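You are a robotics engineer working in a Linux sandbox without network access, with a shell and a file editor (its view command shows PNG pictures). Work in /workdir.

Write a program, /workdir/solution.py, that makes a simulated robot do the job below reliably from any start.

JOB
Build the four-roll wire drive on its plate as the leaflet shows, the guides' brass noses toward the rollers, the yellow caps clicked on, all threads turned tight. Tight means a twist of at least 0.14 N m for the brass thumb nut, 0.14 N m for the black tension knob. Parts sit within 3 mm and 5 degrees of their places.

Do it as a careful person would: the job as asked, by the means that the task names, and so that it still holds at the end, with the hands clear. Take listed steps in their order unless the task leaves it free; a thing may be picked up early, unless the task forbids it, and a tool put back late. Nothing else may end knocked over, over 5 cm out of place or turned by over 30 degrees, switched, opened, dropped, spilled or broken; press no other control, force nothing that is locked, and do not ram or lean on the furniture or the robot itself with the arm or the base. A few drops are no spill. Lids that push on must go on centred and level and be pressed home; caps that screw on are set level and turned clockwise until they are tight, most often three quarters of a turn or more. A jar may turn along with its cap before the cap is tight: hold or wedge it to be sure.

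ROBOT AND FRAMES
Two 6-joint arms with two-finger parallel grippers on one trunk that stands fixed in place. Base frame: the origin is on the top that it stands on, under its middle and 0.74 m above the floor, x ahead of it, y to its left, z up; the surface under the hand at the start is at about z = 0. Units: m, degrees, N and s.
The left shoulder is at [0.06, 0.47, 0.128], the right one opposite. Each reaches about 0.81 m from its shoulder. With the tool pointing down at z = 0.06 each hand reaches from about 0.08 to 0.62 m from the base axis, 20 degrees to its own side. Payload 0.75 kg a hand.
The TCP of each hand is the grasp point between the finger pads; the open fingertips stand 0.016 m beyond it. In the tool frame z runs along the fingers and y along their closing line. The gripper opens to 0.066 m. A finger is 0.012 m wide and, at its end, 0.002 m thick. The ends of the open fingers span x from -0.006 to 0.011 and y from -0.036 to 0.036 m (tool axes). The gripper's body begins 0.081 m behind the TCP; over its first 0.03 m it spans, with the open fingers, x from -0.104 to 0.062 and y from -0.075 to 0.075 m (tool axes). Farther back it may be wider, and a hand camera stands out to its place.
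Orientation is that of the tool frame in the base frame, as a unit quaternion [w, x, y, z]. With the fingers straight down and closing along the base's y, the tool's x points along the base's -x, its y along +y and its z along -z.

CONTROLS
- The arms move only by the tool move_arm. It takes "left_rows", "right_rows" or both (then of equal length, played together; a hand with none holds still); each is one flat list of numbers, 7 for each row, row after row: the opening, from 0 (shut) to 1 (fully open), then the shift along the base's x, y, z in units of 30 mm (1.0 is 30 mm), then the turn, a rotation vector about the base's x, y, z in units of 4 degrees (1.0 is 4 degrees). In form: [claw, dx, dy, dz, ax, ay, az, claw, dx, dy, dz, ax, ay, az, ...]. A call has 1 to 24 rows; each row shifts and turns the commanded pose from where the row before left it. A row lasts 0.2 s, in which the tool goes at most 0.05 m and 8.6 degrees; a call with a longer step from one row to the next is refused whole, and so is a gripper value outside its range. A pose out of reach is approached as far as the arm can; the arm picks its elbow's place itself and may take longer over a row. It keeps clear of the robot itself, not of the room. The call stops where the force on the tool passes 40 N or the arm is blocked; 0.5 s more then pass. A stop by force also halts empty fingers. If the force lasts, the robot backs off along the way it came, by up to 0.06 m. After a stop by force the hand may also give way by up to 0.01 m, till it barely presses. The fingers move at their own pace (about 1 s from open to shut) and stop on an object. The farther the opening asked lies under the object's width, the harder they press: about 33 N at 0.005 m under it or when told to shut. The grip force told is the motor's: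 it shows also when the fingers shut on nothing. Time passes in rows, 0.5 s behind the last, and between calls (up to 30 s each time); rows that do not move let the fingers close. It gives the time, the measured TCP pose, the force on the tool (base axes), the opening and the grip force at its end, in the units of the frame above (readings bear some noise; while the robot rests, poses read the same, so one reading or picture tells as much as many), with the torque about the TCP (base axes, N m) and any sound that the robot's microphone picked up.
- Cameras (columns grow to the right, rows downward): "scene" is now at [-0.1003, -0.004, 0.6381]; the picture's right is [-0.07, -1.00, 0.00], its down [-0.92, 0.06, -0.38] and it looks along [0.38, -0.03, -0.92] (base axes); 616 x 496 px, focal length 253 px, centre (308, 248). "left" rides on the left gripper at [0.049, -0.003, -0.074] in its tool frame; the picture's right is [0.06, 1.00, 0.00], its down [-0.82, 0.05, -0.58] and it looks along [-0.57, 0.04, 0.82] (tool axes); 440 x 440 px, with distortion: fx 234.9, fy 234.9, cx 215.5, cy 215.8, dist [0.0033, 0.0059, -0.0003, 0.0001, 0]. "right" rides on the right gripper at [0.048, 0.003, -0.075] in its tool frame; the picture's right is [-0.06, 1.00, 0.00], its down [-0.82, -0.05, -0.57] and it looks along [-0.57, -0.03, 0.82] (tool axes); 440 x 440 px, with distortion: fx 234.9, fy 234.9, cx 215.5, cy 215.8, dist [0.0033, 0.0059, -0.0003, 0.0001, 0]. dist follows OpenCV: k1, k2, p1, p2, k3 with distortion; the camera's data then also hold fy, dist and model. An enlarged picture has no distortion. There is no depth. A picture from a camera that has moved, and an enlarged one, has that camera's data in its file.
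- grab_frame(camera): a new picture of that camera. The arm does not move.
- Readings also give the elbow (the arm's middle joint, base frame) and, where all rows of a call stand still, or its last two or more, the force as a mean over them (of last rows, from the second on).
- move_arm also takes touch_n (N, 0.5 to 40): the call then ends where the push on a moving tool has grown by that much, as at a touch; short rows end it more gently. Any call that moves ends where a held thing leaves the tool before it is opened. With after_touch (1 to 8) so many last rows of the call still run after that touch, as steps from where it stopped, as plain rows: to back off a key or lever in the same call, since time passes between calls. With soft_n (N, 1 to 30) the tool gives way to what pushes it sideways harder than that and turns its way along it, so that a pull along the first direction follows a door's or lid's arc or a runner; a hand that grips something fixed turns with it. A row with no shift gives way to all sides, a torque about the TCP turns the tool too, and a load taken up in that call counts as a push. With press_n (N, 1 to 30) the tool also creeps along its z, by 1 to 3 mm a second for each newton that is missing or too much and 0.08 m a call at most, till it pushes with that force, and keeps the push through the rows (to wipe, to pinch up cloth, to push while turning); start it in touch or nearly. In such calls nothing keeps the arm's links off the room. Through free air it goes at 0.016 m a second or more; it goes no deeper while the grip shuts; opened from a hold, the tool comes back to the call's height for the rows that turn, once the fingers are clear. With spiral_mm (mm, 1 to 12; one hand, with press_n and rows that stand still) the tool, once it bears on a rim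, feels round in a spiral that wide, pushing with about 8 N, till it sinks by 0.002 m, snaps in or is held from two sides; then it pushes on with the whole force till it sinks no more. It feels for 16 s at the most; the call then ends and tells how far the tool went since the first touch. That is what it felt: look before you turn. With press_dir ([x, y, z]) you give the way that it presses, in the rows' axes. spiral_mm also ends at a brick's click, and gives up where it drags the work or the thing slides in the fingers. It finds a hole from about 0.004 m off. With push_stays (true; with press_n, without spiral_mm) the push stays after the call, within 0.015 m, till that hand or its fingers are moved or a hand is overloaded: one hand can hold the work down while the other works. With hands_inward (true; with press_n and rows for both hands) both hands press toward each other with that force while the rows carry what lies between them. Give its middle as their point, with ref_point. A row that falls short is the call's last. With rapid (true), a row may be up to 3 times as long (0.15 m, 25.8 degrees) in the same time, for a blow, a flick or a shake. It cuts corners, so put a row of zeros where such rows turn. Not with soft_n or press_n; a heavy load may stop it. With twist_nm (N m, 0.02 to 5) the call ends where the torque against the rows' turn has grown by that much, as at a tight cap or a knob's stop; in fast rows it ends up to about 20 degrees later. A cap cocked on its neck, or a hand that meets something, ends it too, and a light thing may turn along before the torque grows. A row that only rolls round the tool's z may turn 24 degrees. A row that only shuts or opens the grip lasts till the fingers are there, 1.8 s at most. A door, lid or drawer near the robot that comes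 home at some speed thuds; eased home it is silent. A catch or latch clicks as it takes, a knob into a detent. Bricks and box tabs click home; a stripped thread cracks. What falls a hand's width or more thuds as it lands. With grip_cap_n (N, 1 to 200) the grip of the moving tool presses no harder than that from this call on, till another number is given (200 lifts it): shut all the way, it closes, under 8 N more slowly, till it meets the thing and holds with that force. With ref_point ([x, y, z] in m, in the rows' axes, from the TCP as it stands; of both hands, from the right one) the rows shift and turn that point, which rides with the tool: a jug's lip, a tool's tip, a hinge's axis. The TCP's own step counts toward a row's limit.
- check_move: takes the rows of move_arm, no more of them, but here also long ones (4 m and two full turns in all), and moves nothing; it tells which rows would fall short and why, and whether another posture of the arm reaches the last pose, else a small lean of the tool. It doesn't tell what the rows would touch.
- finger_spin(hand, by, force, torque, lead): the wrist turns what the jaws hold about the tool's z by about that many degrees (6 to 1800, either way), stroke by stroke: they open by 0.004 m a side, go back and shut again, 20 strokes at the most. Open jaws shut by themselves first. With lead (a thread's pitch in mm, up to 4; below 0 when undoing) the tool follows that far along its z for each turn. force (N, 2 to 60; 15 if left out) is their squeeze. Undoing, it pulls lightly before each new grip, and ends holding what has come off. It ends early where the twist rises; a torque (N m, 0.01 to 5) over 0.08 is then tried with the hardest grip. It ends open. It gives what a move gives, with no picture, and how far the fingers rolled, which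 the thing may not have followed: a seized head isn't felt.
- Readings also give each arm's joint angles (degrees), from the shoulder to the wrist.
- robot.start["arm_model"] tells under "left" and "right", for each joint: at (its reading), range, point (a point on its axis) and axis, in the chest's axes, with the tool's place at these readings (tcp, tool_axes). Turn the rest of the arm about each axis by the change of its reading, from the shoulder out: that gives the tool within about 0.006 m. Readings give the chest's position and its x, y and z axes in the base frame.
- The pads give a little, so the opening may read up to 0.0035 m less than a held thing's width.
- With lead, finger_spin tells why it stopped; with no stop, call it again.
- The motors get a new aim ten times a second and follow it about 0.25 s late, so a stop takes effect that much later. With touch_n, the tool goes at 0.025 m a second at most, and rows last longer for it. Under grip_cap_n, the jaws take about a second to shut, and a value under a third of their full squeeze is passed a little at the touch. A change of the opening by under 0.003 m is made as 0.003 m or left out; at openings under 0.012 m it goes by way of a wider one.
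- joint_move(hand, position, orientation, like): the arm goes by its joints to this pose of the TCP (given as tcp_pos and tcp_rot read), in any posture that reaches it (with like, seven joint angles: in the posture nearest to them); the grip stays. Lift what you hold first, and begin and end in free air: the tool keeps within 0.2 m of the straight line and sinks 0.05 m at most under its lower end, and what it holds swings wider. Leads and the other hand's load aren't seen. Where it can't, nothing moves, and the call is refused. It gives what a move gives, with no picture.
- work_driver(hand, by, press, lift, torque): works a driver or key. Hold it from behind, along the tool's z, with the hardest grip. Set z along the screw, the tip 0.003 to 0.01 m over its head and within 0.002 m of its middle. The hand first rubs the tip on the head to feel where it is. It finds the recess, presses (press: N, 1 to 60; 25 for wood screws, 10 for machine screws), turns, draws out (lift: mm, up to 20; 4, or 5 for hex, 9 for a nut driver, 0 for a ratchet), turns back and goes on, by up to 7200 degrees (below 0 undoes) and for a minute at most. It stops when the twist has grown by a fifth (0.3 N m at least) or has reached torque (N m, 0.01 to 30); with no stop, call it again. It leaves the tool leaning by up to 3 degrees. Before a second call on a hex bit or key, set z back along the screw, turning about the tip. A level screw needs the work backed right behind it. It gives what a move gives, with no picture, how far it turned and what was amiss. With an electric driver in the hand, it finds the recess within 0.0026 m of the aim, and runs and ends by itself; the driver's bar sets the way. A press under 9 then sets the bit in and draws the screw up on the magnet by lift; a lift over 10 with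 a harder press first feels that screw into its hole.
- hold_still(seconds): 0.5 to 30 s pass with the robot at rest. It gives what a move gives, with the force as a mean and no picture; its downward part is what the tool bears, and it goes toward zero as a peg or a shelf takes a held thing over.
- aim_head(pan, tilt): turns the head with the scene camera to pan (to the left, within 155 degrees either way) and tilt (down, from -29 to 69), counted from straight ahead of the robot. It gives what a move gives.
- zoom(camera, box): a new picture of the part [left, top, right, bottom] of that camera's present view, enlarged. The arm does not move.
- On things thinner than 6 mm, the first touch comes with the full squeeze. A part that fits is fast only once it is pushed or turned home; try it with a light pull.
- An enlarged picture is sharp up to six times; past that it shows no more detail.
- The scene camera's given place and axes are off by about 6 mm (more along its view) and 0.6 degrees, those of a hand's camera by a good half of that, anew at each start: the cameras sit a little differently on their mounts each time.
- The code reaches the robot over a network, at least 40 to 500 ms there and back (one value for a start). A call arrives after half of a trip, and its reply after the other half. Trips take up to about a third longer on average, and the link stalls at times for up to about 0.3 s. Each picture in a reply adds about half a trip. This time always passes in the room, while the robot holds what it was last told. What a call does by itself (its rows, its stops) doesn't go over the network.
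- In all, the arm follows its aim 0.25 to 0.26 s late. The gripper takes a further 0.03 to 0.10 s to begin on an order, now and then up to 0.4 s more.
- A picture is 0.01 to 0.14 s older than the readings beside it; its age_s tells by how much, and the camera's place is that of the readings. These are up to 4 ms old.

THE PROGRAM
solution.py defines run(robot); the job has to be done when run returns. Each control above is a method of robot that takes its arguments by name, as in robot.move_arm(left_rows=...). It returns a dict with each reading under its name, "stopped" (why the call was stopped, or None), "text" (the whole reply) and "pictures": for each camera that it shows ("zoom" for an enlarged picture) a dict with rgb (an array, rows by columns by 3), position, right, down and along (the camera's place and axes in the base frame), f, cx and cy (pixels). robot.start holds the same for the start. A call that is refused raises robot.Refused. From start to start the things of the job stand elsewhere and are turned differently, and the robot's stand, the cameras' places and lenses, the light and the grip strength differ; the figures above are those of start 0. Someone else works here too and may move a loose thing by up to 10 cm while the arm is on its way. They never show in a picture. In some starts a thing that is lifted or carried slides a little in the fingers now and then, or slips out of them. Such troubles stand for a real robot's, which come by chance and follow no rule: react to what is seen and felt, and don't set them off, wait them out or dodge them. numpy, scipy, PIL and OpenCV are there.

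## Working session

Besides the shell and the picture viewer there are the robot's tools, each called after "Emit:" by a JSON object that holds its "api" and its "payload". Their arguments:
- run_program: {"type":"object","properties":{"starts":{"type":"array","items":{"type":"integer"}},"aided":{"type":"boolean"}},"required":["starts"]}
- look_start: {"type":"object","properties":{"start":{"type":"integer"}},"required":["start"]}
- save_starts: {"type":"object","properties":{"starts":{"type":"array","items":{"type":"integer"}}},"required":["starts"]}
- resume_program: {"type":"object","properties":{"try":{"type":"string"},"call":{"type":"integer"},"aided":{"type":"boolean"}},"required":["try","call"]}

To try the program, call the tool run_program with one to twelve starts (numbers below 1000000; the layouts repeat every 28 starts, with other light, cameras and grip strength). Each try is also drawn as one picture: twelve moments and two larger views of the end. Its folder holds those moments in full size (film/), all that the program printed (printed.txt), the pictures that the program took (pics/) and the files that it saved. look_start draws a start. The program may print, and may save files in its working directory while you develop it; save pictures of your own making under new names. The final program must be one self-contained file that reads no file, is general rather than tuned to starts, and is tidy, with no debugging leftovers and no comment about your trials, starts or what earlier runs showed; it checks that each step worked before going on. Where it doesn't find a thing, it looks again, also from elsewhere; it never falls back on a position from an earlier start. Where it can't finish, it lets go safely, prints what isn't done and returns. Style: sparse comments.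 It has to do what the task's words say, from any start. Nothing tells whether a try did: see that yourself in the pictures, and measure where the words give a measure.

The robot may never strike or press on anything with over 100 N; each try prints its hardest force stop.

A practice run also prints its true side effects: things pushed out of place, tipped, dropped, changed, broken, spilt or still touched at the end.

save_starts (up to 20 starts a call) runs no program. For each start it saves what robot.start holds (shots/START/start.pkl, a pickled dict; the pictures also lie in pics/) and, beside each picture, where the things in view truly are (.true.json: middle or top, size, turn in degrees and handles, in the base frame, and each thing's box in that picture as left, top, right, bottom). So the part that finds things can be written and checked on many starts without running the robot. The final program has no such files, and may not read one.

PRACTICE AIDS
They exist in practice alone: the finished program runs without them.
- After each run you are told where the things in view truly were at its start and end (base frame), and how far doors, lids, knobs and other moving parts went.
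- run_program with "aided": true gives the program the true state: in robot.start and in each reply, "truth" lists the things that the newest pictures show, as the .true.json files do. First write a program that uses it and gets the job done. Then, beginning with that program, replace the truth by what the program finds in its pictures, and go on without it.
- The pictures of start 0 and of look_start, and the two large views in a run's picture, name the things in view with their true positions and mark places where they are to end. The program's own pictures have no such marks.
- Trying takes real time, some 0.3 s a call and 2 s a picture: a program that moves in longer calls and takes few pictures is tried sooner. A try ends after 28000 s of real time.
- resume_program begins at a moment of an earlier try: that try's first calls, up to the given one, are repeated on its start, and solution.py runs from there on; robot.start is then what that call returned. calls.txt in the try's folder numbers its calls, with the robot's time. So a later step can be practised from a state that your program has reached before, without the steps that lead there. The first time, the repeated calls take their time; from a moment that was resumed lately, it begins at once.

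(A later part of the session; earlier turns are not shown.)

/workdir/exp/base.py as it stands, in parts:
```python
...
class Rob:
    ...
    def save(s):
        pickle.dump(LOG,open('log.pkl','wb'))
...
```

Emit:
{"api": "run_program", "payload": {"starts": [67,68,69,70,71,72,74,76,77,78,79,80]}}

```text
start 67: the program ran to its end; ended at 1388 s after 789 calls; force stops 0; side effects: none; picture: runs/037_start67/film.png
truly, at the start (base frame, m): cream drive gear middle [0.152, 0.093, 0.011], turned -151.0 degrees; black hub gear middle [0.433, 0.095, 0.011], turned -168.0 degrees; red feed roller middle [0.313, -0.376, 0.006], turned 171.0 degrees; black hub gear middle [0.138, 0.213, 0.011], turned -65.0 degrees; red feed roller middle [0.299, -0.241, 0.006], turned 84.0 degrees; black hub gear middle [0.379, 0.018, 0.011], turned 45.0 degrees; green pressure roller middle [0.383, -0.156, 0.006], turned 19.0 degrees; black hub gear middle [0.314, 0.109, 0.011], turned -122.0 degrees; green pressure roller middle [0.177, -0.031, 0.006], turned -36.0 degrees; blue inlet guide middle [0.293, 0.37, 0.016], turned -138.0 degrees; white middle guide middle [0.233, 0.277, 0.016], turned 111.0 degrees; orange outlet guide middle [0.219, 0.088, 0.016], turned 169.0 degrees; brass thumb nut middle [0.456, -0.136, 0.015], turned 44.0 degrees; brass thumb nut middle [0.326, -0.318, 0.015], turned 5.0 degrees; yellow axle cap middle [0.428, -0.363, 0.007], turned -31.0 degrees; yellow axle cap middle [0.1, -0.155, 0.007], turned -84.0 degrees
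truly, at the end (base frame, m): cream drive gear middle [0.228, -0.08, 0.055], turned -165.0 degrees; black hub gear middle [0.246, -0.118, 0.055], turned 176.0 degrees; red feed roller middle [0.246, -0.042, 0.06], turned 170.0 degrees; black hub gear middle [0.284, -0.042, 0.055], turned -19.0 degrees; red feed roller middle [0.246, -0.117, 0.06], turned 144.0 degrees; black hub gear middle [0.284, -0.118, 0.055], turned -87.0 degrees; green pressure roller middle [0.284, -0.042, 0.06], turned 94.0 degrees; black hub gear middle [0.246, -0.042, 0.055], turned -152.0 degrees; green pressure roller middle [0.284, -0.118, 0.06], turned 167.0 degrees; blue inlet guide middle [0.265, -0.004, 0.058], turned -90.0 degrees; white middle guide middle [0.265, -0.08, 0.058], turned 90.0 degrees; orange outlet guide middle [0.265, -0.155, 0.058], turned -90.0 degrees; brass thumb nut middle [0.246, -0.118, 0.081], turned 17.0 degrees; brass thumb nut middle [0.246, -0.042, 0.081], turned 41.0 degrees; yellow axle cap middle [0.284, -0.042, 0.073], turned 14.0 degrees; yellow axle cap middle [0.284, -0.118, 0.073], turned -83.0 degrees
The wire drive is built.

start 68: the program ran to its end; ended at 1316 s after 835 calls; force stops 0; side effects: none; picture: runs/037_start68/film.png
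truly, at the start (base frame, m): cream drive gear middle [0.154, 0.023, 0.011], turned -38.0 degrees; black hub gear middle [0.378, -0.006, 0.011], turned -101.0 degrees; red feed roller middle [0.333, -0.439, 0.006], turned -37.0 degrees; black hub gear middle [0.374, 0.172, 0.011], turned -145.0 degrees; red feed roller middle [0.461, -0.281, 0.006], turned -109.0 degrees; black hub gear middle [0.303, 0.111, 0.011], turned -94.0 degrees; green pressure roller middle [0.23, -0.421, 0.006], turned 57.0 degrees; black hub gear middle [0.267, 0.271, 0.011], turned 170.0 degrees; green pressure roller middle [0.106, -0.071, 0.006], turned 73.0 degrees; blue inlet guide middle [0.196, 0.092, 0.016], turned 30.0 degrees; white middle guide middle [0.158, 0.167, 0.016], turned 141.0 degrees; orange outlet guide middle [0.084, 0.132, 0.016], turned -84.0 degrees; brass thumb nut middle [0.275, -0.298, 0.015], turned -117.0 degrees; brass thumb nut middle [0.046, -0.349, 0.015], turned 24.0 degrees; yellow axle cap middle [0.469, -0.466, 0.007], turned -114.0 degrees; yellow axle cap middle [0.062, -0.164, 0.007], turned 14.0 degrees
truly, at the end (base frame, m): cream drive gear middle [0.228, -0.08, 0.055], turned 7.0 degrees; black hub gear middle [0.246, -0.118, 0.055], turned -41.0 degrees; red feed roller middle [0.246, -0.042, 0.06], turned -10.0 degrees; black hub gear middle [0.246, -0.042, 0.055], turned 170.0 degrees; red feed roller middle [0.246, -0.118, 0.06], turned -94.0 degrees; black hub gear middle [0.284, -0.042, 0.055], turned -64.0 degrees; green pressure roller middle [0.284, -0.042, 0.06], turned 73.0 degrees; black hub gear middle [0.284, -0.118, 0.055], turned -148.0 degrees; green pressure roller middle [0.284, -0.118, 0.06], turned 15.0 degrees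; blue inlet guide middle [0.265, -0.004, 0.058], turned -90.0 degrees; white middle guide middle [0.265, -0.08, 0.058], turned 90.0 degrees; orange outlet guide middle [0.265, -0.156, 0.058], turned -90.0 degrees; brass thumb nut middle [0.246, -0.042, 0.081], turned -22.0 degrees; brass thumb nut middle [0.246, -0.118, 0.081], turned -5.0 degrees; yellow axle cap middle [0.284, -0.042, 0.073], turned -53.0 degrees; yellow axle cap middle [0.284, -0.118, 0.073], turned 14.0 degrees
Trying again: the right arm did not get there: stopped in row 5 (right hand): the held thing left the tool; the commanded pose is now the measured one.
Trying again: the right arm did not get there: stopped in row 5 (right hand): the held thing left the tool; the commanded pose is now the measured one.
Trying again: the right arm did not get there: out of reach.
The wire drive is built.

start 69: the program ran to its end; ended at 1424 s after 809 calls; force stops 0; side effects: none; picture: runs/037_start69/film.png
truly, at the start (base frame, m): cream drive gear middle [0.108, -0.048, 0.011], turned -172.0 degrees; black hub gear middle [0.384, 0.27, 0.011], turned 69.0 degrees; red feed roller middle [0.158, -0.268, 0.006], turned 111.0 degrees; black hub gear middle [0.341, 0.392, 0.011], turned 157.0 degrees; red feed roller middle [0.429, -0.321, 0.006], turned 50.0 degrees; black hub gear middle [0.472, 0.385, 0.011], turned -55.0 degrees; green pressure roller middle [0.159, 0.025, 0.006], turned -65.0 degrees; black hub gear middle [0.534, 0.259, 0.011], turned -134.0 degrees; green pressure roller middle [0.335, -0.271, 0.006], turned -128.0 degrees; blue inlet guide middle [0.191, 0.384, 0.016], turned 169.0 degrees; white middle guide middle [0.305, 0.203, 0.016], turned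 -176.0 degrees; orange outlet guide middle [0.503, 0.116, 0.016], turned 161.0 degrees; brass thumb nut middle [0.218, -0.232, 0.015], turned -121.0 degrees; brass thumb nut middle [0.194, -0.044, 0.015], turned 136.0 degrees; yellow axle cap middle [0.493, -0.073, 0.007], turned -25.0 degrees; yellow axle cap middle [0.351, -0.118, 0.007], turned 59.0 degrees
truly, at the end (base frame, m): cream drive gear middle [0.278, 0.02, 0.055], turned -173.0 degrees; black hub gear middle [0.296, 0.058, 0.055], turned 8.0 degrees; red feed roller middle [0.297, -0.018, 0.06], turned -160.0 degrees; black hub gear middle [0.296, -0.018, 0.055], turned 125.0 degrees; red feed roller middle [0.296, 0.059, 0.06], turned 66.0 degrees; black hub gear middle [0.334, 0.058, 0.055], turned -72.0 degrees; green pressure roller middle [0.334, 0.058, 0.06], turned -19.0 degrees; black hub gear middle [0.334, -0.018, 0.055], turned -134.0 degrees; green pressure roller middle [0.333, -0.018, 0.06], turned -128.0 degrees; blue inlet guide middle [0.315, 0.095, 0.058], turned -90.0 degrees; white middle guide middle [0.315, 0.02, 0.058], turned 90.0 degrees; orange outlet guide middle [0.315, -0.055, 0.058], turned -90.0 degrees; brass thumb nut middle [0.296, -0.018, 0.081], turned -118.0 degrees; brass thumb nut middle [0.296, 0.058, 0.081], turned 154.0 degrees; yellow axle cap middle [0.334, 0.058, 0.073], turned -14.0 degrees; yellow axle cap middle [0.334, -0.018, 0.073], turned 28.0 degrees
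The wire drive is built.

start 70: the program ran to its end; ended at 1319 s after 843 calls; force stops 0; side effects: none; picture: runs/037_start70/film.png
truly, at the start (base frame, m): cream drive gear middle [0.224, 0.28, 0.011], turned 82.0 degrees; black hub gear middle [0.338, 0.1, 0.011], turned 165.0 degrees; red feed roller middle [0.129, -0.103, 0.006], turned 3.0 degrees; black hub gear middle [0.15, 0.2, 0.011], turned 146.0 degrees; red feed roller middle [0.391, -0.428, 0.006], turned 61.0 degrees; black hub gear middle [0.381, -0.124, 0.011], turned 171.0 degrees; green pressure roller middle [0.213, -0.343, 0.006], turned 101.0 degrees; black hub gear middle [0.029, 0.328, 0.011], turned -148.0 degrees; green pressure roller middle [0.315, -0.244, 0.006], turned 20.0 degrees; blue inlet guide middle [0.27, 0.117, 0.016], turned 13.0 degrees; white middle guide middle [0.324, 0.364, 0.016], turned 156.0 degrees; orange outlet guide middle [0.127, 0.059, 0.016], turned 0.0 degrees; brass thumb nut middle [0.0, -0.254, 0.015], turned -82.0 degrees; brass thumb nut middle [0.414, -0.258, 0.015], turned 78.0 degrees; yellow axle cap middle [0.123, -0.007, 0.007], turned -121.0 degrees; yellow axle cap middle [0.302, -0.353, 0.007], turned 83.0 degrees
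truly, at the end (base frame, m): cream drive gear middle [0.178, -0.03, 0.055], turned 53.0 degrees; black hub gear middle [0.196, -0.068, 0.055], turned -180.0 degrees; red feed roller middle [0.196, -0.068, 0.06], turned -79.0 degrees; black hub gear middle [0.234, 0.008, 0.055], turned -170.0 degrees; red feed roller middle [0.196, 0.008, 0.06], turned 91.0 degrees; black hub gear middle [0.196, 0.008, 0.055], turned 155.0 degrees; green pressure roller middle [0.234, -0.068, 0.06], turned 86.0 degrees; black hub gear middle [0.234, -0.068, 0.055], turned -12.0 degrees; green pressure roller middle [0.234, 0.009, 0.06], turned 5.0 degrees; blue inlet guide middle [0.215, 0.045, 0.058], turned -90.0 degrees; white middle guide middle [0.215, -0.03, 0.058], turned 90.0 degrees; orange outlet guide middle [0.215, -0.106, 0.058], turned -90.0 degrees; brass thumb nut middle [0.196, -0.068, 0.081], turned -108.0 degrees; brass thumb nut middle [0.196, 0.008, 0.081], turned 128.0 degrees; yellow axle cap middle [0.234, -0.068, 0.073], turned -61.0 degrees; yellow axle cap middle [0.234, 0.008, 0.073], turned 129.0 degrees
The wire drive is built.

start 71: the program ran to its end; ended at 1187 s after 801 calls; force stops 0; side effects: none; picture: runs/037_start71/film.png
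truly, at the start (base frame, m): cream drive gear middle [0.399, 0.107, 0.011], turned 95.0 degrees; black hub gear middle [0.178, 0.182, 0.011], turned 28.0 degrees; red feed roller middle [0.04, 0.132, 0.006], turned -52.0 degrees; black hub gear middle [0.248, 0.202, 0.011], turned -106.0 degrees; red feed roller middle [0.123, -0.282, 0.006], turned 21.0 degrees; black hub gear middle [0.201, 0.323, 0.011], turned 39.0 degrees; green pressure roller middle [0.329, -0.08, 0.006], turned -169.0 degrees; black hub gear middle [0.036, 0.27, 0.011], turned 11.0 degrees; green pressure roller middle [0.309, -0.341, 0.006], turned -94.0 degrees; blue inlet guide middle [0.036, 0.345, 0.016], turned 125.0 degrees; white middle guide middle [0.391, 0.229, 0.016], turned -125.0 degrees; orange outlet guide middle [0.258, 0.435, 0.016], turned 102.0 degrees; brass thumb nut middle [0.065, -0.192, 0.015], turned 47.0 degrees; brass thumb nut middle [0.419, -0.078, 0.015], turned 27.0 degrees; yellow axle cap middle [0.362, -0.33, 0.007], turned -151.0 degrees; yellow axle cap middle [0.211, -0.162, 0.007], turned -111.0 degrees
truly, at the end (base frame, m): cream drive gear middle [0.178, 0.02, 0.055], turned 80.0 degrees; black hub gear middle [0.196, -0.018, 0.055], turned 58.0 degrees; red feed roller middle [0.196, -0.018, 0.06], turned -67.0 degrees; black hub gear middle [0.196, 0.058, 0.055], turned -136.0 degrees; red feed roller middle [0.196, 0.059, 0.06], turned -16.0 degrees; black hub gear middle [0.234, 0.058, 0.055], turned 54.0 degrees; green pressure roller middle [0.234, 0.058, 0.06], turned 73.0 degrees; black hub gear middle [0.234, -0.018, 0.055], turned 86.0 degrees; green pressure roller middle [0.234, -0.018, 0.06], turned -94.0 degrees; blue inlet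 guide middle [0.215, 0.096, 0.058], turned -90.0 degrees; white middle guide middle [0.215, 0.02, 0.058], turned -90.0 degrees; orange outlet guide middle [0.215, -0.055, 0.058], turned -90.0 degrees; brass thumb nut middle [0.196, 0.058, 0.081], turned 22.0 degrees; brass thumb nut middle [0.196, -0.018, 0.081], turned 27.0 degrees; yellow axle cap middle [0.234, 0.058, 0.073], turned -106.0 degrees; yellow axle cap middle [0.234, -0.018, 0.073], turned -82.0 degrees
Trying again: the red feed roller (front left) did not go onto its peg.
The wire drive is built.

start 72: the program ran to its end; ended at 1180 s after 763 calls; force stops 0; side effects: none; picture: runs/037_start72/film.png
truly, at the start (base frame, m): cream drive gear middle [0.334, 0.338, 0.011], turned -143.0 degrees; black hub gear middle [0.24, 0.201, 0.011], turned -73.0 degrees; red feed roller middle [0.352, -0.211, 0.006], turned 113.0 degrees; black hub gear middle [0.184, 0.297, 0.011], turned 156.0 degrees; red feed roller middle [0.43, -0.341, 0.006], turned -79.0 degrees; black hub gear middle [0.114, 0.115, 0.011], turned 92.0 degrees; green pressure roller middle [0.424, 0.025, 0.006], turned -175.0 degrees; black hub gear middle [0.12, 0.202, 0.011], turned -52.0 degrees; green pressure roller middle [0.176, -0.147, 0.006], turned -166.0 degrees; blue inlet guide middle [0.397, 0.187, 0.016], turned 37.0 degrees; white middle guide middle [0.335, 0.253, 0.016], turned -97.0 degrees; orange outlet guide middle [0.478, 0.197, 0.016], turned -25.0 degrees; brass thumb nut middle [0.212, -0.474, 0.015], turned 116.0 degrees; brass thumb nut middle [0.276, -0.421, 0.015], turned -4.0 degrees; yellow axle cap middle [0.43, 0.082, 0.007], turned -38.0 degrees; yellow axle cap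 middle [0.139, -0.206, 0.007], turned -116.0 degrees
truly, at the end (base frame, m): cream drive gear middle [0.228, -0.03, 0.055], turned 175.0 degrees; black hub gear middle [0.246, 0.008, 0.055], turned -105.0 degrees; red feed roller middle [0.246, -0.069, 0.06], turned -127.0 degrees; black hub gear middle [0.284, -0.068, 0.055], turned -174.0 degrees; red feed roller middle [0.246, 0.008, 0.06], turned -78.0 degrees; green pressure roller middle [0.284, -0.068, 0.06], turned -114.0 degrees; black hub gear middle [0.284, 0.008, 0.055], turned -14.0 degrees; green pressure roller middle [0.283, 0.008, 0.06], turned -166.0 degrees; blue inlet guide middle [0.265, 0.046, 0.058], turned -90.0 degrees; white middle guide middle [0.265, -0.03, 0.058], turned -90.0 degrees; orange outlet guide middle [0.265, -0.105, 0.058], turned -90.0 degrees; brass thumb nut middle [0.246, -0.068, 0.081], turned 176.0 degrees; brass thumb nut middle [0.246, 0.008, 0.081], turned 60.0 degrees; yellow axle cap middle [0.284, -0.068, 0.073], turned -53.0 degrees; yellow axle cap middle [0.284, 0.008, 0.074], turned -132.0 degrees; black tension knob middle [0.319, 0.056, 0.084], turned -161.0 degrees
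The wire drive is built.

start 74: the program ran to its end; ended at 1276 s after 795 calls; force stops 0; side effects: none; picture: runs/037_start74/film.png
truly, at the start (base frame, m): cream drive gear middle [0.394, 0.422, 0.011], turned 151.0 degrees; black hub gear middle [0.378, 0.223, 0.011], turned -80.0 degrees; red feed roller middle [0.095, 0.079, 0.006], turned -51.0 degrees; black hub gear middle [0.372, 0.092, 0.011], turned 2.0 degrees; red feed roller middle [0.419, -0.186, 0.006], turned -178.0 degrees; black hub gear middle [0.154, 0.198, 0.011], turned 82.0 degrees; green pressure roller middle [0.308, -0.304, 0.006], turned 120.0 degrees; black hub gear middle [0.382, 0.34, 0.011], turned 60.0 degrees; green pressure roller middle [0.338, -0.126, 0.006], turned -169.0 degrees; blue inlet guide middle [0.33, 0.189, 0.016], turned 72.0 degrees; white middle guide middle [0.322, 0.355, 0.016], turned 124.0 degrees; orange outlet guide middle [0.227, 0.18, 0.016], turned -112.0 degrees; brass thumb nut middle [0.151, -0.31, 0.015], turned 13.0 degrees; brass thumb nut middle [0.15, -0.185, 0.015], turned 66.0 degrees; yellow axle cap middle [0.431, 0.089, 0.007], turned -175.0 degrees; yellow axle cap middle [0.332, -0.207, 0.007], turned -30.0 degrees
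truly, at the end (base frame, m): cream drive gear middle [0.228, 0.02, 0.055], turned 90.0 degrees; black hub gear middle [0.246, 0.058, 0.055], turned -125.0 degrees; red feed roller middle [0.247, -0.018, 0.06], turned 24.0 degrees; black hub gear middle [0.284, -0.018, 0.055], turned -26.0 degrees; red feed roller middle [0.246, 0.059, 0.06], turned 167.0 degrees; black hub gear middle [0.246, -0.018, 0.055], turned 113.0 degrees; green pressure roller middle [0.283, -0.018, 0.06], turned 121.0 degrees; black hub gear middle [0.284, 0.058, 0.055], turned 32.0 degrees; green pressure roller middle [0.284, 0.058, 0.06], turned 132.0 degrees; blue inlet guide middle [0.265, 0.096, 0.058], turned -90.0 degrees; white middle guide middle [0.265, 0.02, 0.058], turned 90.0 degrees; orange outlet guide middle [0.265, -0.055, 0.058], turned -90.0 degrees; brass thumb nut middle [0.246, -0.018, 0.081], turned 23.0 degrees; brass thumb nut middle [0.246, 0.058, 0.081], turned 67.0 degrees; yellow axle cap middle [0.284, 0.058, 0.073], turned -144.0 degrees; yellow axle cap middle [0.284, -0.018, 0.073], turned -15.0 degrees
Trying again: the left arm did not get there: stopped in row 4 (left hand): the held thing left the tool; the commanded pose is now the measured one.
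The wire drive is built.

start 76: the program ran to its end; ended at 1313 s after 798 calls; force stops 0; side effects: none; picture: runs/037_start76/film.png
truly, at the start (base frame, m): cream drive gear middle [0.083, 0.117, 0.011], turned -15.0 degrees; black hub gear middle [0.226, 0.254, 0.011], turned -51.0 degrees; red feed roller middle [0.484, 0.203, 0.006], turned 73.0 degrees; black hub gear middle [0.356, 0.372, 0.011], turned -164.0 degrees; red feed roller middle [0.103, 0.019, 0.006], turned -89.0 degrees; black hub gear middle [0.412, 0.144, 0.011], turned 11.0 degrees; green pressure roller middle [0.216, -0.3, 0.006], turned 97.0 degrees; black hub gear middle [0.326, 0.28, 0.011], turned -30.0 degrees; green pressure roller middle [0.307, -0.288, 0.006], turned -95.0 degrees; blue inlet guide middle [0.249, 0.458, 0.016], turned 30.0 degrees; white middle guide middle [0.397, 0.308, 0.016], turned -166.0 degrees; orange outlet guide middle [0.411, 0.394, 0.016], turned 140.0 degrees; brass thumb nut middle [0.222, -0.155, 0.015], turned 53.0 degrees; brass thumb nut middle [0.348, -0.096, 0.015], turned 164.0 degrees; yellow axle cap middle [0.268, -0.226, 0.007], turned -110.0 degrees; yellow axle cap middle [0.208, 0.028, 0.007], turned 8.0 degrees
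truly, at the end (base frame, m): cream drive gear middle [0.278, 0.07, 0.055], turned 2.0 degrees; black hub gear middle [0.334, 0.108, 0.055], turned -37.0 degrees; red feed roller middle [0.296, 0.107, 0.06], turned 178.0 degrees; black hub gear middle [0.296, 0.032, 0.055], turned 166.0 degrees; red feed roller middle [0.296, 0.032, 0.06], turned -88.0 degrees; black hub gear middle [0.334, 0.032, 0.055], turned -16.0 degrees; green pressure roller middle [0.334, 0.032, 0.06], turned 82.0 degrees; black hub gear middle [0.296, 0.108, 0.055], turned -92.0 degrees; green pressure roller middle [0.334, 0.108, 0.06], turned -169.0 degrees; blue inlet guide middle [0.315, 0.145, 0.058], turned -90.0 degrees; white middle guide middle [0.315, 0.07, 0.058], turned 90.0 degrees; orange outlet guide middle [0.315, -0.006, 0.058], turned -90.0 degrees; brass thumb nut middle [0.296, 0.108, 0.081], turned 115.0 degrees; brass thumb nut middle [0.296, 0.032, 0.081], turned -180.0 degrees; yellow axle cap middle [0.334, 0.032, 0.073], turned -95.0 degrees; yellow axle cap middle [0.334, 0.108, 0.073], turned -37.0 degrees
The wire drive is built.

start 77: the program ran to its end; ended at 1268 s after 868 calls; force stops 0; side effects: none; picture: runs/037_start77/film.png
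truly, at the start (base frame, m): cream drive gear middle [0.191, 0.135, 0.011], turned -101.0 degrees; black hub gear middle [0.409, 0.218, 0.011], turned -93.0 degrees; red feed roller middle [0.202, -0.14, 0.006], turned -62.0 degrees; black hub gear middle [0.449, 0.447, 0.011], turned -110.0 degrees; red feed roller middle [0.188, -0.253, 0.006], turned 132.0 degrees; black hub gear middle [0.341, 0.461, 0.011], turned -36.0 degrees; green pressure roller middle [0.357, -0.14, 0.006], turned 120.0 degrees; black hub gear middle [0.348, 0.351, 0.011], turned 101.0 degrees; green pressure roller middle [0.478, -0.275, 0.006], turned 66.0 degrees; blue inlet guide middle [0.437, 0.154, 0.016], turned -142.0 degrees; white middle guide middle [0.074, 0.253, 0.016], turned 162.0 degrees; orange outlet guide middle [0.324, 0.248, 0.016], turned 111.0 degrees; brass thumb nut middle [0.26, -0.363, 0.015], turned -174.0 degrees; brass thumb nut middle [0.162, -0.327, 0.015], turned -153.0 degrees; yellow axle cap middle [0.481, -0.038, 0.007], turned -90.0 degrees; yellow axle cap middle [0.5, -0.106, 0.007], turned -170.0 degrees
truly, at the end (base frame, m): cream drive gear middle [0.278, 0.07, 0.055], turned -86.0 degrees; black hub gear middle [0.334, 0.108, 0.055], turned -150.0 degrees; red feed roller middle [0.296, 0.108, 0.06], turned -32.0 degrees; black hub gear middle [0.296, 0.108, 0.055], turned 162.0 degrees; red feed roller middle [0.297, 0.032, 0.06], turned -137.0 degrees; black hub gear middle [0.334, 0.032, 0.055], turned -68.0 degrees; green pressure roller middle [0.334, 0.032, 0.06], turned 105.0 degrees; black hub gear middle [0.296, 0.032, 0.055], turned 89.0 degrees; green pressure roller middle [0.334, 0.108, 0.06], turned 90.0 degrees; blue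 inlet guide middle [0.315, 0.145, 0.058], turned -90.0 degrees; white middle guide middle [0.315, 0.07, 0.058], turned 90.0 degrees; orange outlet guide middle [0.315, -0.006, 0.058], turned -90.0 degrees; brass thumb nut middle [0.296, 0.108, 0.081], turned -84.0 degrees; brass thumb nut middle [0.296, 0.032, 0.081], turned -153.0 degrees; yellow axle cap middle [0.334, 0.032, 0.074], turned -75.0 degrees; yellow axle cap middle [0.334, 0.108, 0.073], turned -138.0 degrees
Trying again: the green pressure roller (rear left) did not go home.
Trying again: the green pressure roller has slid in the fingers.
Trying again: the right arm did not get there: stopped in row 13 (right hand): the held thing left the tool; the commanded pose is now the measured one.
The wire drive is built.

start 78: the program ran to its end; ended at 1490 s after 803 calls; force stops 0; side effects: none; picture: runs/037_start78/film.png
truly, at the start (base frame, m): cream drive gear middle [0.098, -0.007, 0.011], turned -46.0 degrees; black hub gear middle [0.25, 0.272, 0.011], turned 51.0 degrees; red feed roller middle [0.554, -0.329, 0.006], turned -176.0 degrees; black hub gear middle [0.372, 0.127, 0.011], turned -174.0 degrees; red feed roller middle [0.391, -0.169, 0.006], turned -38.0 degrees; black hub gear middle [0.495, 0.116, 0.011], turned -167.0 degrees; green pressure roller middle [0.306, -0.287, 0.006], turned 53.0 degrees; black hub gear middle [0.474, 0.26, 0.011], turned -2.0 degrees; green pressure roller middle [0.225, -0.244, 0.006], turned 160.0 degrees; blue inlet guide middle [0.455, 0.022, 0.016], turned -52.0 degrees; white middle guide middle [0.202, 0.03, 0.016], turned 16.0 degrees; orange outlet guide middle [0.347, 0.204, 0.016], turned -15.0 degrees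; brass thumb nut middle [0.248, -0.156, 0.015], turned 74.0 degrees; brass thumb nut middle [0.297, -0.438, 0.015], turned 40.0 degrees; yellow axle cap middle [0.186, -0.342, 0.007], turned 33.0 degrees; yellow axle cap middle [0.444, -0.102, 0.007], turned -104.0 degrees
truly, at the end (base frame, m): cream drive gear middle [0.278, -0.03, 0.055], turned -36.0 degrees; black hub gear middle [0.296, 0.008, 0.055], turned 5.0 degrees; red feed roller middle [0.297, 0.008, 0.06], turned -146.0 degrees; black hub gear middle [0.334, 0.008, 0.055], turned -146.0 degrees; red feed roller middle [0.296, -0.068, 0.06], turned 7.0 degrees; black hub gear middle [0.334, -0.068, 0.055], turned -153.0 degrees; green pressure roller middle [0.334, 0.008, 0.06], turned 52.0 degrees; black hub gear middle [0.296, -0.068, 0.055], turned -34.0 degrees; green pressure roller middle [0.334, -0.068, 0.06], turned 133.0 degrees; blue inlet guide middle [0.315, 0.046, 0.058], turned -90.0 degrees; white middle guide middle [0.315, -0.03, 0.058], turned 90.0 degrees; orange outlet guide middle [0.315, -0.105, 0.058], turned -90.0 degrees; brass thumb nut middle [0.296, -0.068, 0.081], turned 72.0 degrees; brass thumb nut middle [0.296, 0.008, 0.081], turned 88.0 degrees; yellow axle cap middle [0.334, 0.008, 0.073], turned 48.0 degrees; yellow axle cap middle [0.334, -0.068, 0.073], turned -134.0 degrees
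The wire drive is built.

start 79: the program ran to its end; ended at 1134 s after 736 calls; force stops 0; side effects: none; picture: runs/037_start79/film.png
truly, at the start (base frame, m): cream drive gear middle [0.202, 0.341, 0.011], turned -120.0 degrees; black hub gear middle [0.145, -0.013, 0.011], turned 174.0 degrees; red feed roller middle [0.316, -0.299, 0.006], turned 165.0 degrees; black hub gear middle [0.2, 0.175, 0.011], turned -129.0 degrees; red feed roller middle [0.521, -0.214, 0.006], turned -120.0 degrees; black hub gear middle [0.273, 0.321, 0.011], turned 28.0 degrees; green pressure roller middle [0.174, -0.335, 0.006], turned 64.0 degrees; black hub gear middle [0.329, -0.118, 0.011], turned 18.0 degrees; green pressure roller middle [0.488, -0.388, 0.006], turned 162.0 degrees; blue inlet guide middle [0.422, 0.312, 0.016], turned -126.0 degrees; white middle guide middle [0.065, 0.1, 0.016], turned 120.0 degrees; orange outlet guide middle [0.431, 0.076, 0.016], turned 130.0 degrees; brass thumb nut middle [0.128, -0.176, 0.015], turned -126.0 degrees; brass thumb nut middle [0.285, -0.22, 0.015], turned 117.0 degrees; yellow axle cap middle [0.36, -0.211, 0.007], turned 174.0 degrees; yellow axle cap middle [0.192, -0.189, 0.007], turned -49.0 degrees
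truly, at the end (base frame, m): cream drive gear middle [0.228, 0.02, 0.055], turned -150.0 degrees; black hub gear middle [0.284, 0.058, 0.055], turned -167.0 degrees; red feed roller middle [0.246, 0.059, 0.06], turned 165.0 degrees; black hub gear middle [0.246, 0.058, 0.055], turned -159.0 degrees; red feed roller middle [0.246, -0.019, 0.06], turned 45.0 degrees; black hub gear middle [0.246, -0.018, 0.055], turned 14.0 degrees; green pressure roller middle [0.284, -0.018, 0.06], turned 46.0 degrees; black hub gear middle [0.284, -0.018, 0.055], turned -43.0 degrees; green pressure roller middle [0.284, 0.058, 0.06], turned 177.0 degrees; blue inlet guide middle [0.265, 0.095, 0.058], turned -90.0 degrees; white middle guide middle [0.265, 0.02, 0.058], turned 90.0 degrees; orange outlet guide middle [0.265, -0.055, 0.058], turned -90.0 degrees; brass thumb nut middle [0.246, 0.058, 0.081], turned -121.0 degrees; brass thumb nut middle [0.246, -0.018, 0.081], turned 154.0 degrees; yellow axle cap middle [0.284, 0.058, 0.073], turned -171.0 degrees; yellow axle cap middle [0.284, -0.018, 0.073], turned -49.0 degrees
The wire drive is built.

start 80: the program ran to its end; ended at 1149 s after 762 calls; force stops 0; side effects: none; picture: runs/037_start80/film.png
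truly, at the start (base frame, m): cream drive gear middle [0.345, 0.207, 0.011], turned 31.0 degrees; black hub gear middle [0.057, 0.328, 0.011], turned -167.0 degrees; red feed roller middle [0.402, -0.276, 0.006], turned -168.0 degrees; black hub gear middle [0.124, 0.236, 0.011], turned 45.0 degrees; red feed roller middle [0.322, -0.438, 0.006], turned 167.0 degrees; black hub gear middle [0.174, -0.01, 0.011], turned -132.0 degrees; green pressure roller middle [0.4, -0.198, 0.006], turned 59.0 degrees; black hub gear middle [0.155, 0.058, 0.011], turned -57.0 degrees; green pressure roller middle [0.212, -0.417, 0.006], turned 39.0 degrees; blue inlet guide middle [0.215, 0.257, 0.016], turned 90.0 degrees; white middle guide middle [0.371, 0.068, 0.016], turned -14.0 degrees; orange outlet guide middle [0.338, 0.325, 0.016], turned -76.0 degrees; brass thumb nut middle [0.214, -0.318, 0.015], turned 1.0 degrees; brass thumb nut middle [0.096, -0.262, 0.015], turned -77.0 degrees; yellow axle cap middle [0.484, -0.435, 0.007], turned -138.0 degrees; yellow axle cap middle [0.356, -0.373, 0.007], turned 17.0 degrees
truly, at the end (base frame, m): cream drive gear middle [0.228, -0.08, 0.055], turned 0.0 degrees; black hub gear middle [0.284, -0.118, 0.055], turned 74.0 degrees; red feed roller middle [0.246, -0.042, 0.06], turned -169.0 degrees; black hub gear middle [0.284, -0.042, 0.055], turned 89.0 degrees; red feed roller middle [0.247, -0.117, 0.06], turned -45.0 degrees; green pressure roller middle [0.283, -0.042, 0.06], turned 58.0 degrees; black hub gear middle [0.246, -0.042, 0.055], turned -117.0 degrees; green pressure roller middle [0.284, -0.118, 0.06], turned 53.0 degrees; blue inlet guide middle [0.265, -0.004, 0.058], turned -90.0 degrees;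 white middle guide middle [0.265, -0.08, 0.058], turned -90.0 degrees; orange outlet guide middle [0.265, -0.155, 0.058], turned -90.0 degrees; brass thumb nut middle [0.246, -0.042, 0.081], turned 15.0 degrees; brass thumb nut middle [0.246, -0.118, 0.081], turned -90.0 degrees; yellow axle cap middle [0.284, -0.042, 0.073], turned -78.0 degrees; yellow axle cap middle [0.284, -0.118, 0.073], turned 77.0 degrees; black tension knob middle [0.319, 0.006, 0.084], turned 145.0 degrees
The wire drive is built.
```

```bash
cd /workdir && ls runs/037_start68 runs/037_start68/film && python -c "
from PIL import Image
import glob
for f in sorted(glob.glob('runs/037_start68/film/*')): print(f, Image.open(f).size)
print(Image.open('runs/037_start68/film.png').size)"; ls runs/037_start68/pics | wc -l; tail -5 runs/037_start68/calls.txt | cut -c1-260; cat runs/037_start68/printed.txt | cut -c1-200
```

```text
runs/037_start68:
calls.txt
film
film.png
pics
printed.txt
solution.py

runs/037_start68/film:
00_0s.png
01_43s.png
02_95s.png
03_141s.png
04_198s.png
05_310s.png
06_428s.png
07_662s.png
08_784s.png
09_917s.png
10_1134s.png
11_1316s.png
runs/037_start68/film/00_0s.png (640, 400)
runs/037_start68/film/01_43s.png (640, 400)
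runs/037_start68/film/02_95s.png (640, 400)
runs/037_start68/film/03_141s.png (640, 400)
runs/037_start68/film/04_198s.png (640, 400)
runs/037_start68/film/05_310s.png (640, 400)
runs/037_start68/film/06_428s.png (640, 400)
runs/037_start68/film/07_662s.png (640, 400)
runs/037_start68/film/08_784s.png (640, 400)
runs/037_start68/film/09_917s.png (640, 400)
runs/037_start68/film/10_1134s.png (640, 400)
runs/037_start68/film/11_1316s.png (640, 400)
(1280, 1000)
512
831 1309.1 s move_arm
832 1309.2 s zoom
833 1311.1 s move_arm
834 1311.8 s joint_move
835 1316.5 s move_arm
Trying again: the right arm did not get there: stopped in row 5 (right hand): the held thing left the tool; the commanded pose is now the measured one.
Trying again: the right arm did not get there: stopped in row 5 (right hand): the held thing left the tool; the commanded pose is now the measured one.
Trying again: the right arm did not get there: out of reach.
The wire drive is built.
```

View /workdir/runs/037_start68/film.png

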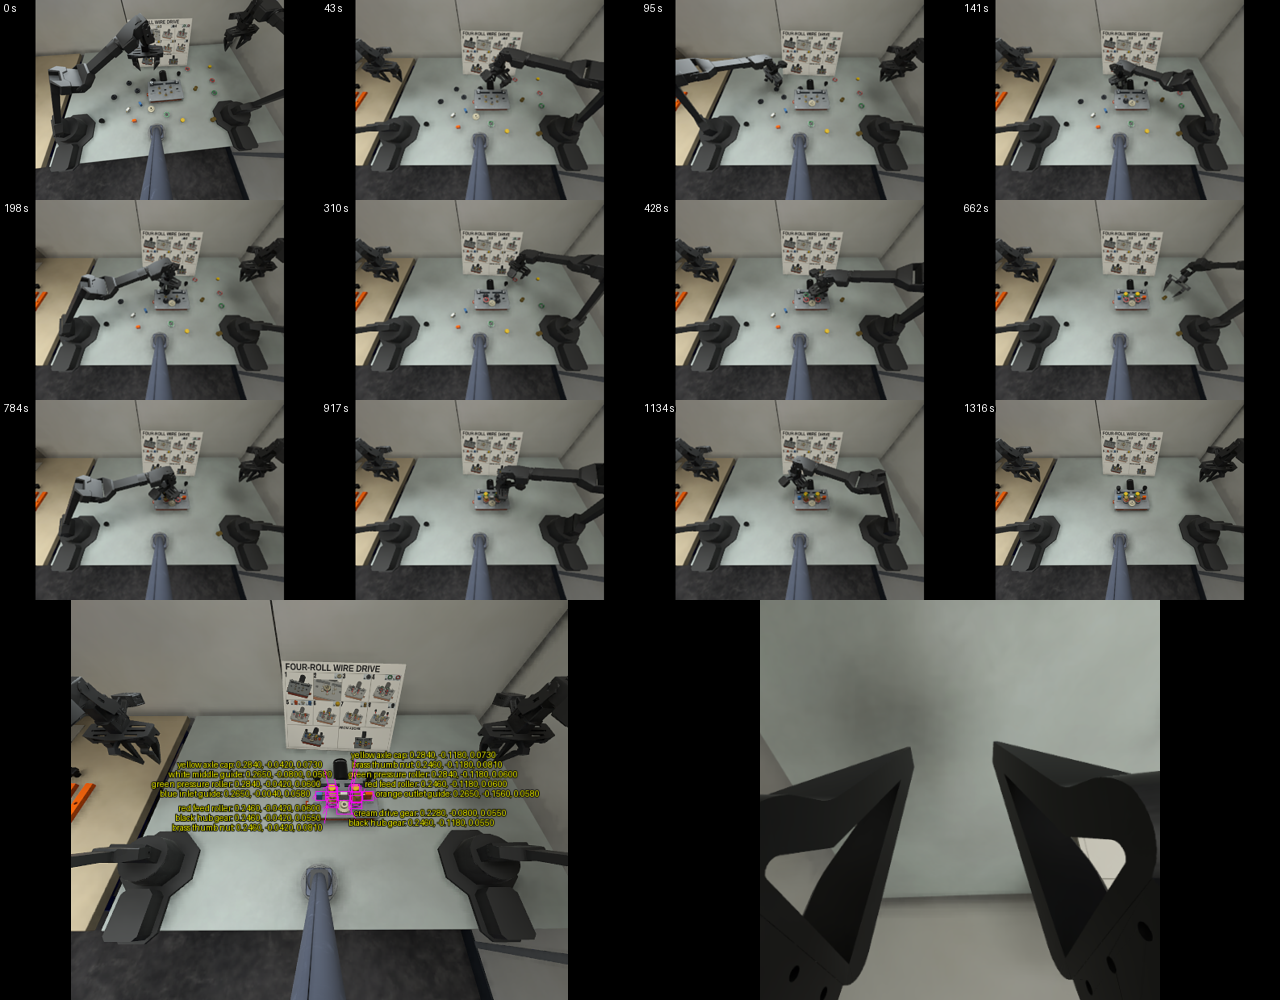

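```bash
cd /workdir && python - <<'EOF'
from PIL import Image, ImageDraw
import glob
S=[67,68,69,70,71,72,74,76,77,78,79,80]
A=Image.new('RGB',(4*440,3*440)); B=Image.new('RGB',(4*480,3*360))
for i,s in enumerate(S):
    p=sorted(glob.glob(f'runs/037_start{s}/pics/*.png'))
    im=Image.open(p[-1]).convert('RGB').resize((440,440)); ImageDraw.Draw(im).text((4,4),f'{s} {p[-1].split("/")[-1]}',fill='yellow'); A.paste(im,(i%4*440,i//4*440))
    f=sorted(glob.glob(f'runs/037_start{s}/film/*'))[-1]
    im=Image.open(f).convert('RGB').crop((240,125,400,245)).resize((480,360),Image.LANCZOS); ImageDraw.Draw(im).text((4,4),str(s),fill='red'); B.paste(im,(i%4*480,i//4*360))
A.save('v/end_hand.png'); B.save('v/end_scene.png')
EOF
```

```text
(no output)
```

View /workdir/v/end_scene.png

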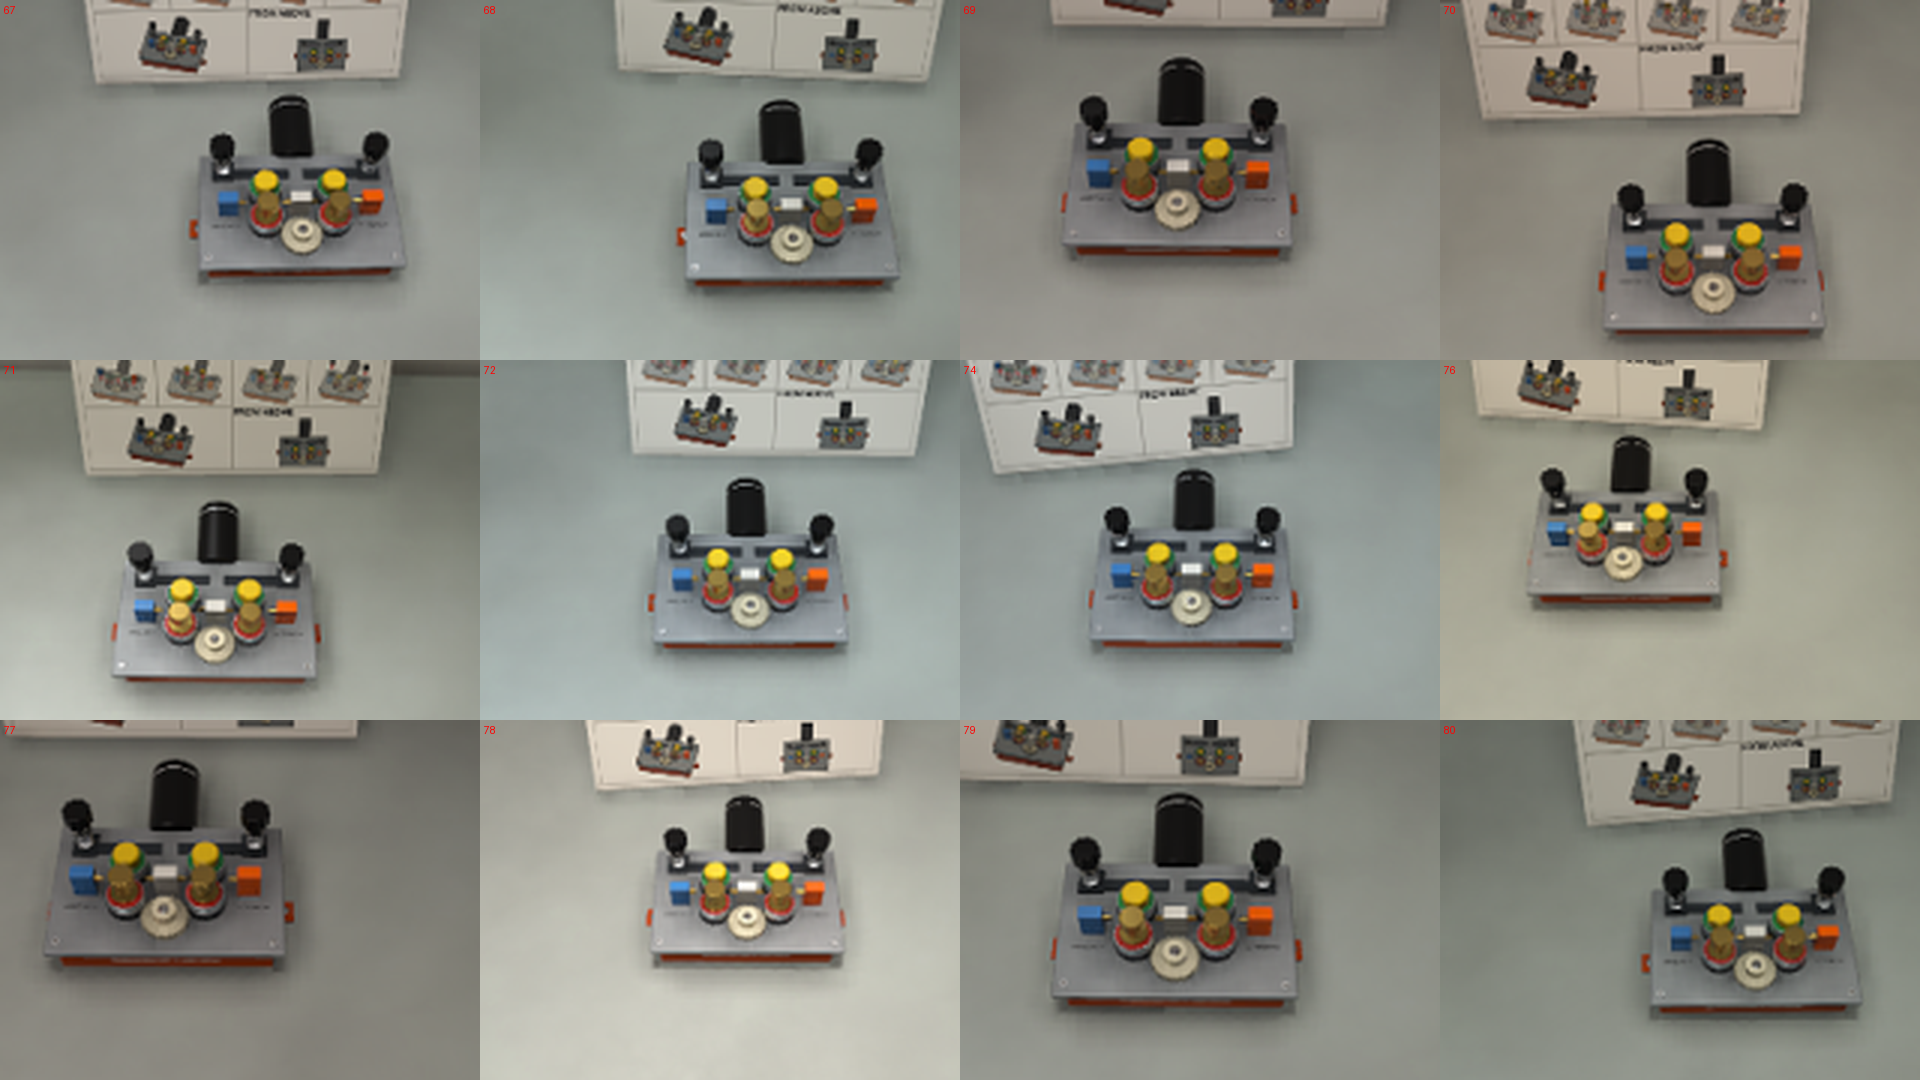

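View /workdir/v/end_hand.png

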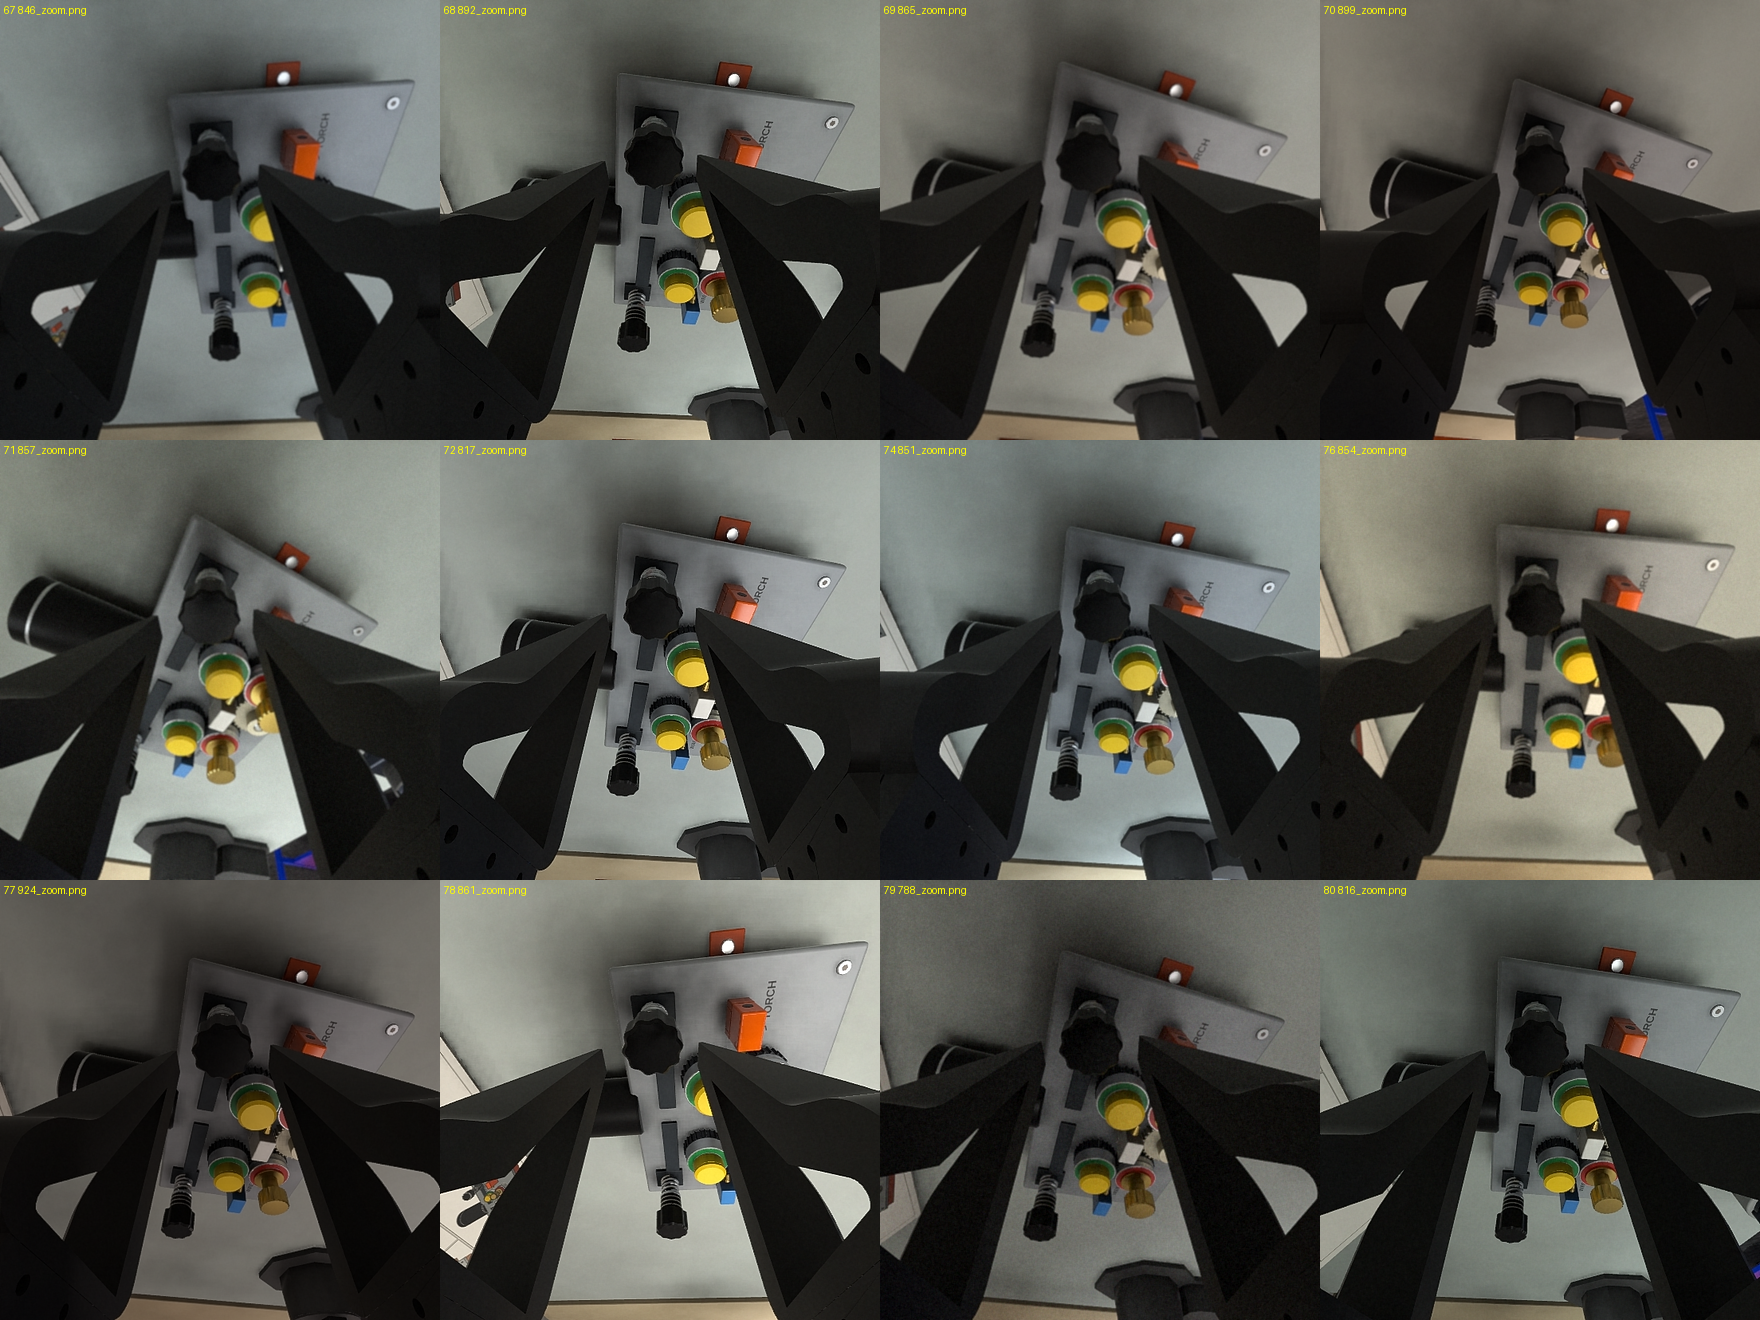

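```bash
cd /workdir && md5sum solution.py final.py runs/037_start80/solution.py && cat runs/037_start*/printed.txt | cut -c1-110 | sort | uniq -c
```

```text
a3afafc6d31fe738a8250e7566d113be  solution.py
a3afafc6d31fe738a8250e7566d113be  final.py
a3afafc6d31fe738a8250e7566d113be  runs/037_start80/solution.py
     12 The wire drive is built.
      1 Trying again: the green pressure roller (rear left) did not go home.
      1 Trying again: the green pressure roller has slid in the fingers.
      1 Trying again: the left arm did not get there: stopped in row 4 (left hand): the held thing left the tool; the 
      1 Trying again: the red feed roller (front left) did not go onto its peg.
      1 Trying again: the right arm did not get there: out of reach.
      1 Trying again: the right arm did not get there: stopped in row 13 (right hand): the held thing left the tool; t
      2 Trying again: the right arm did not get there: stopped in row 5 (right hand): the held thing left the tool; th
```

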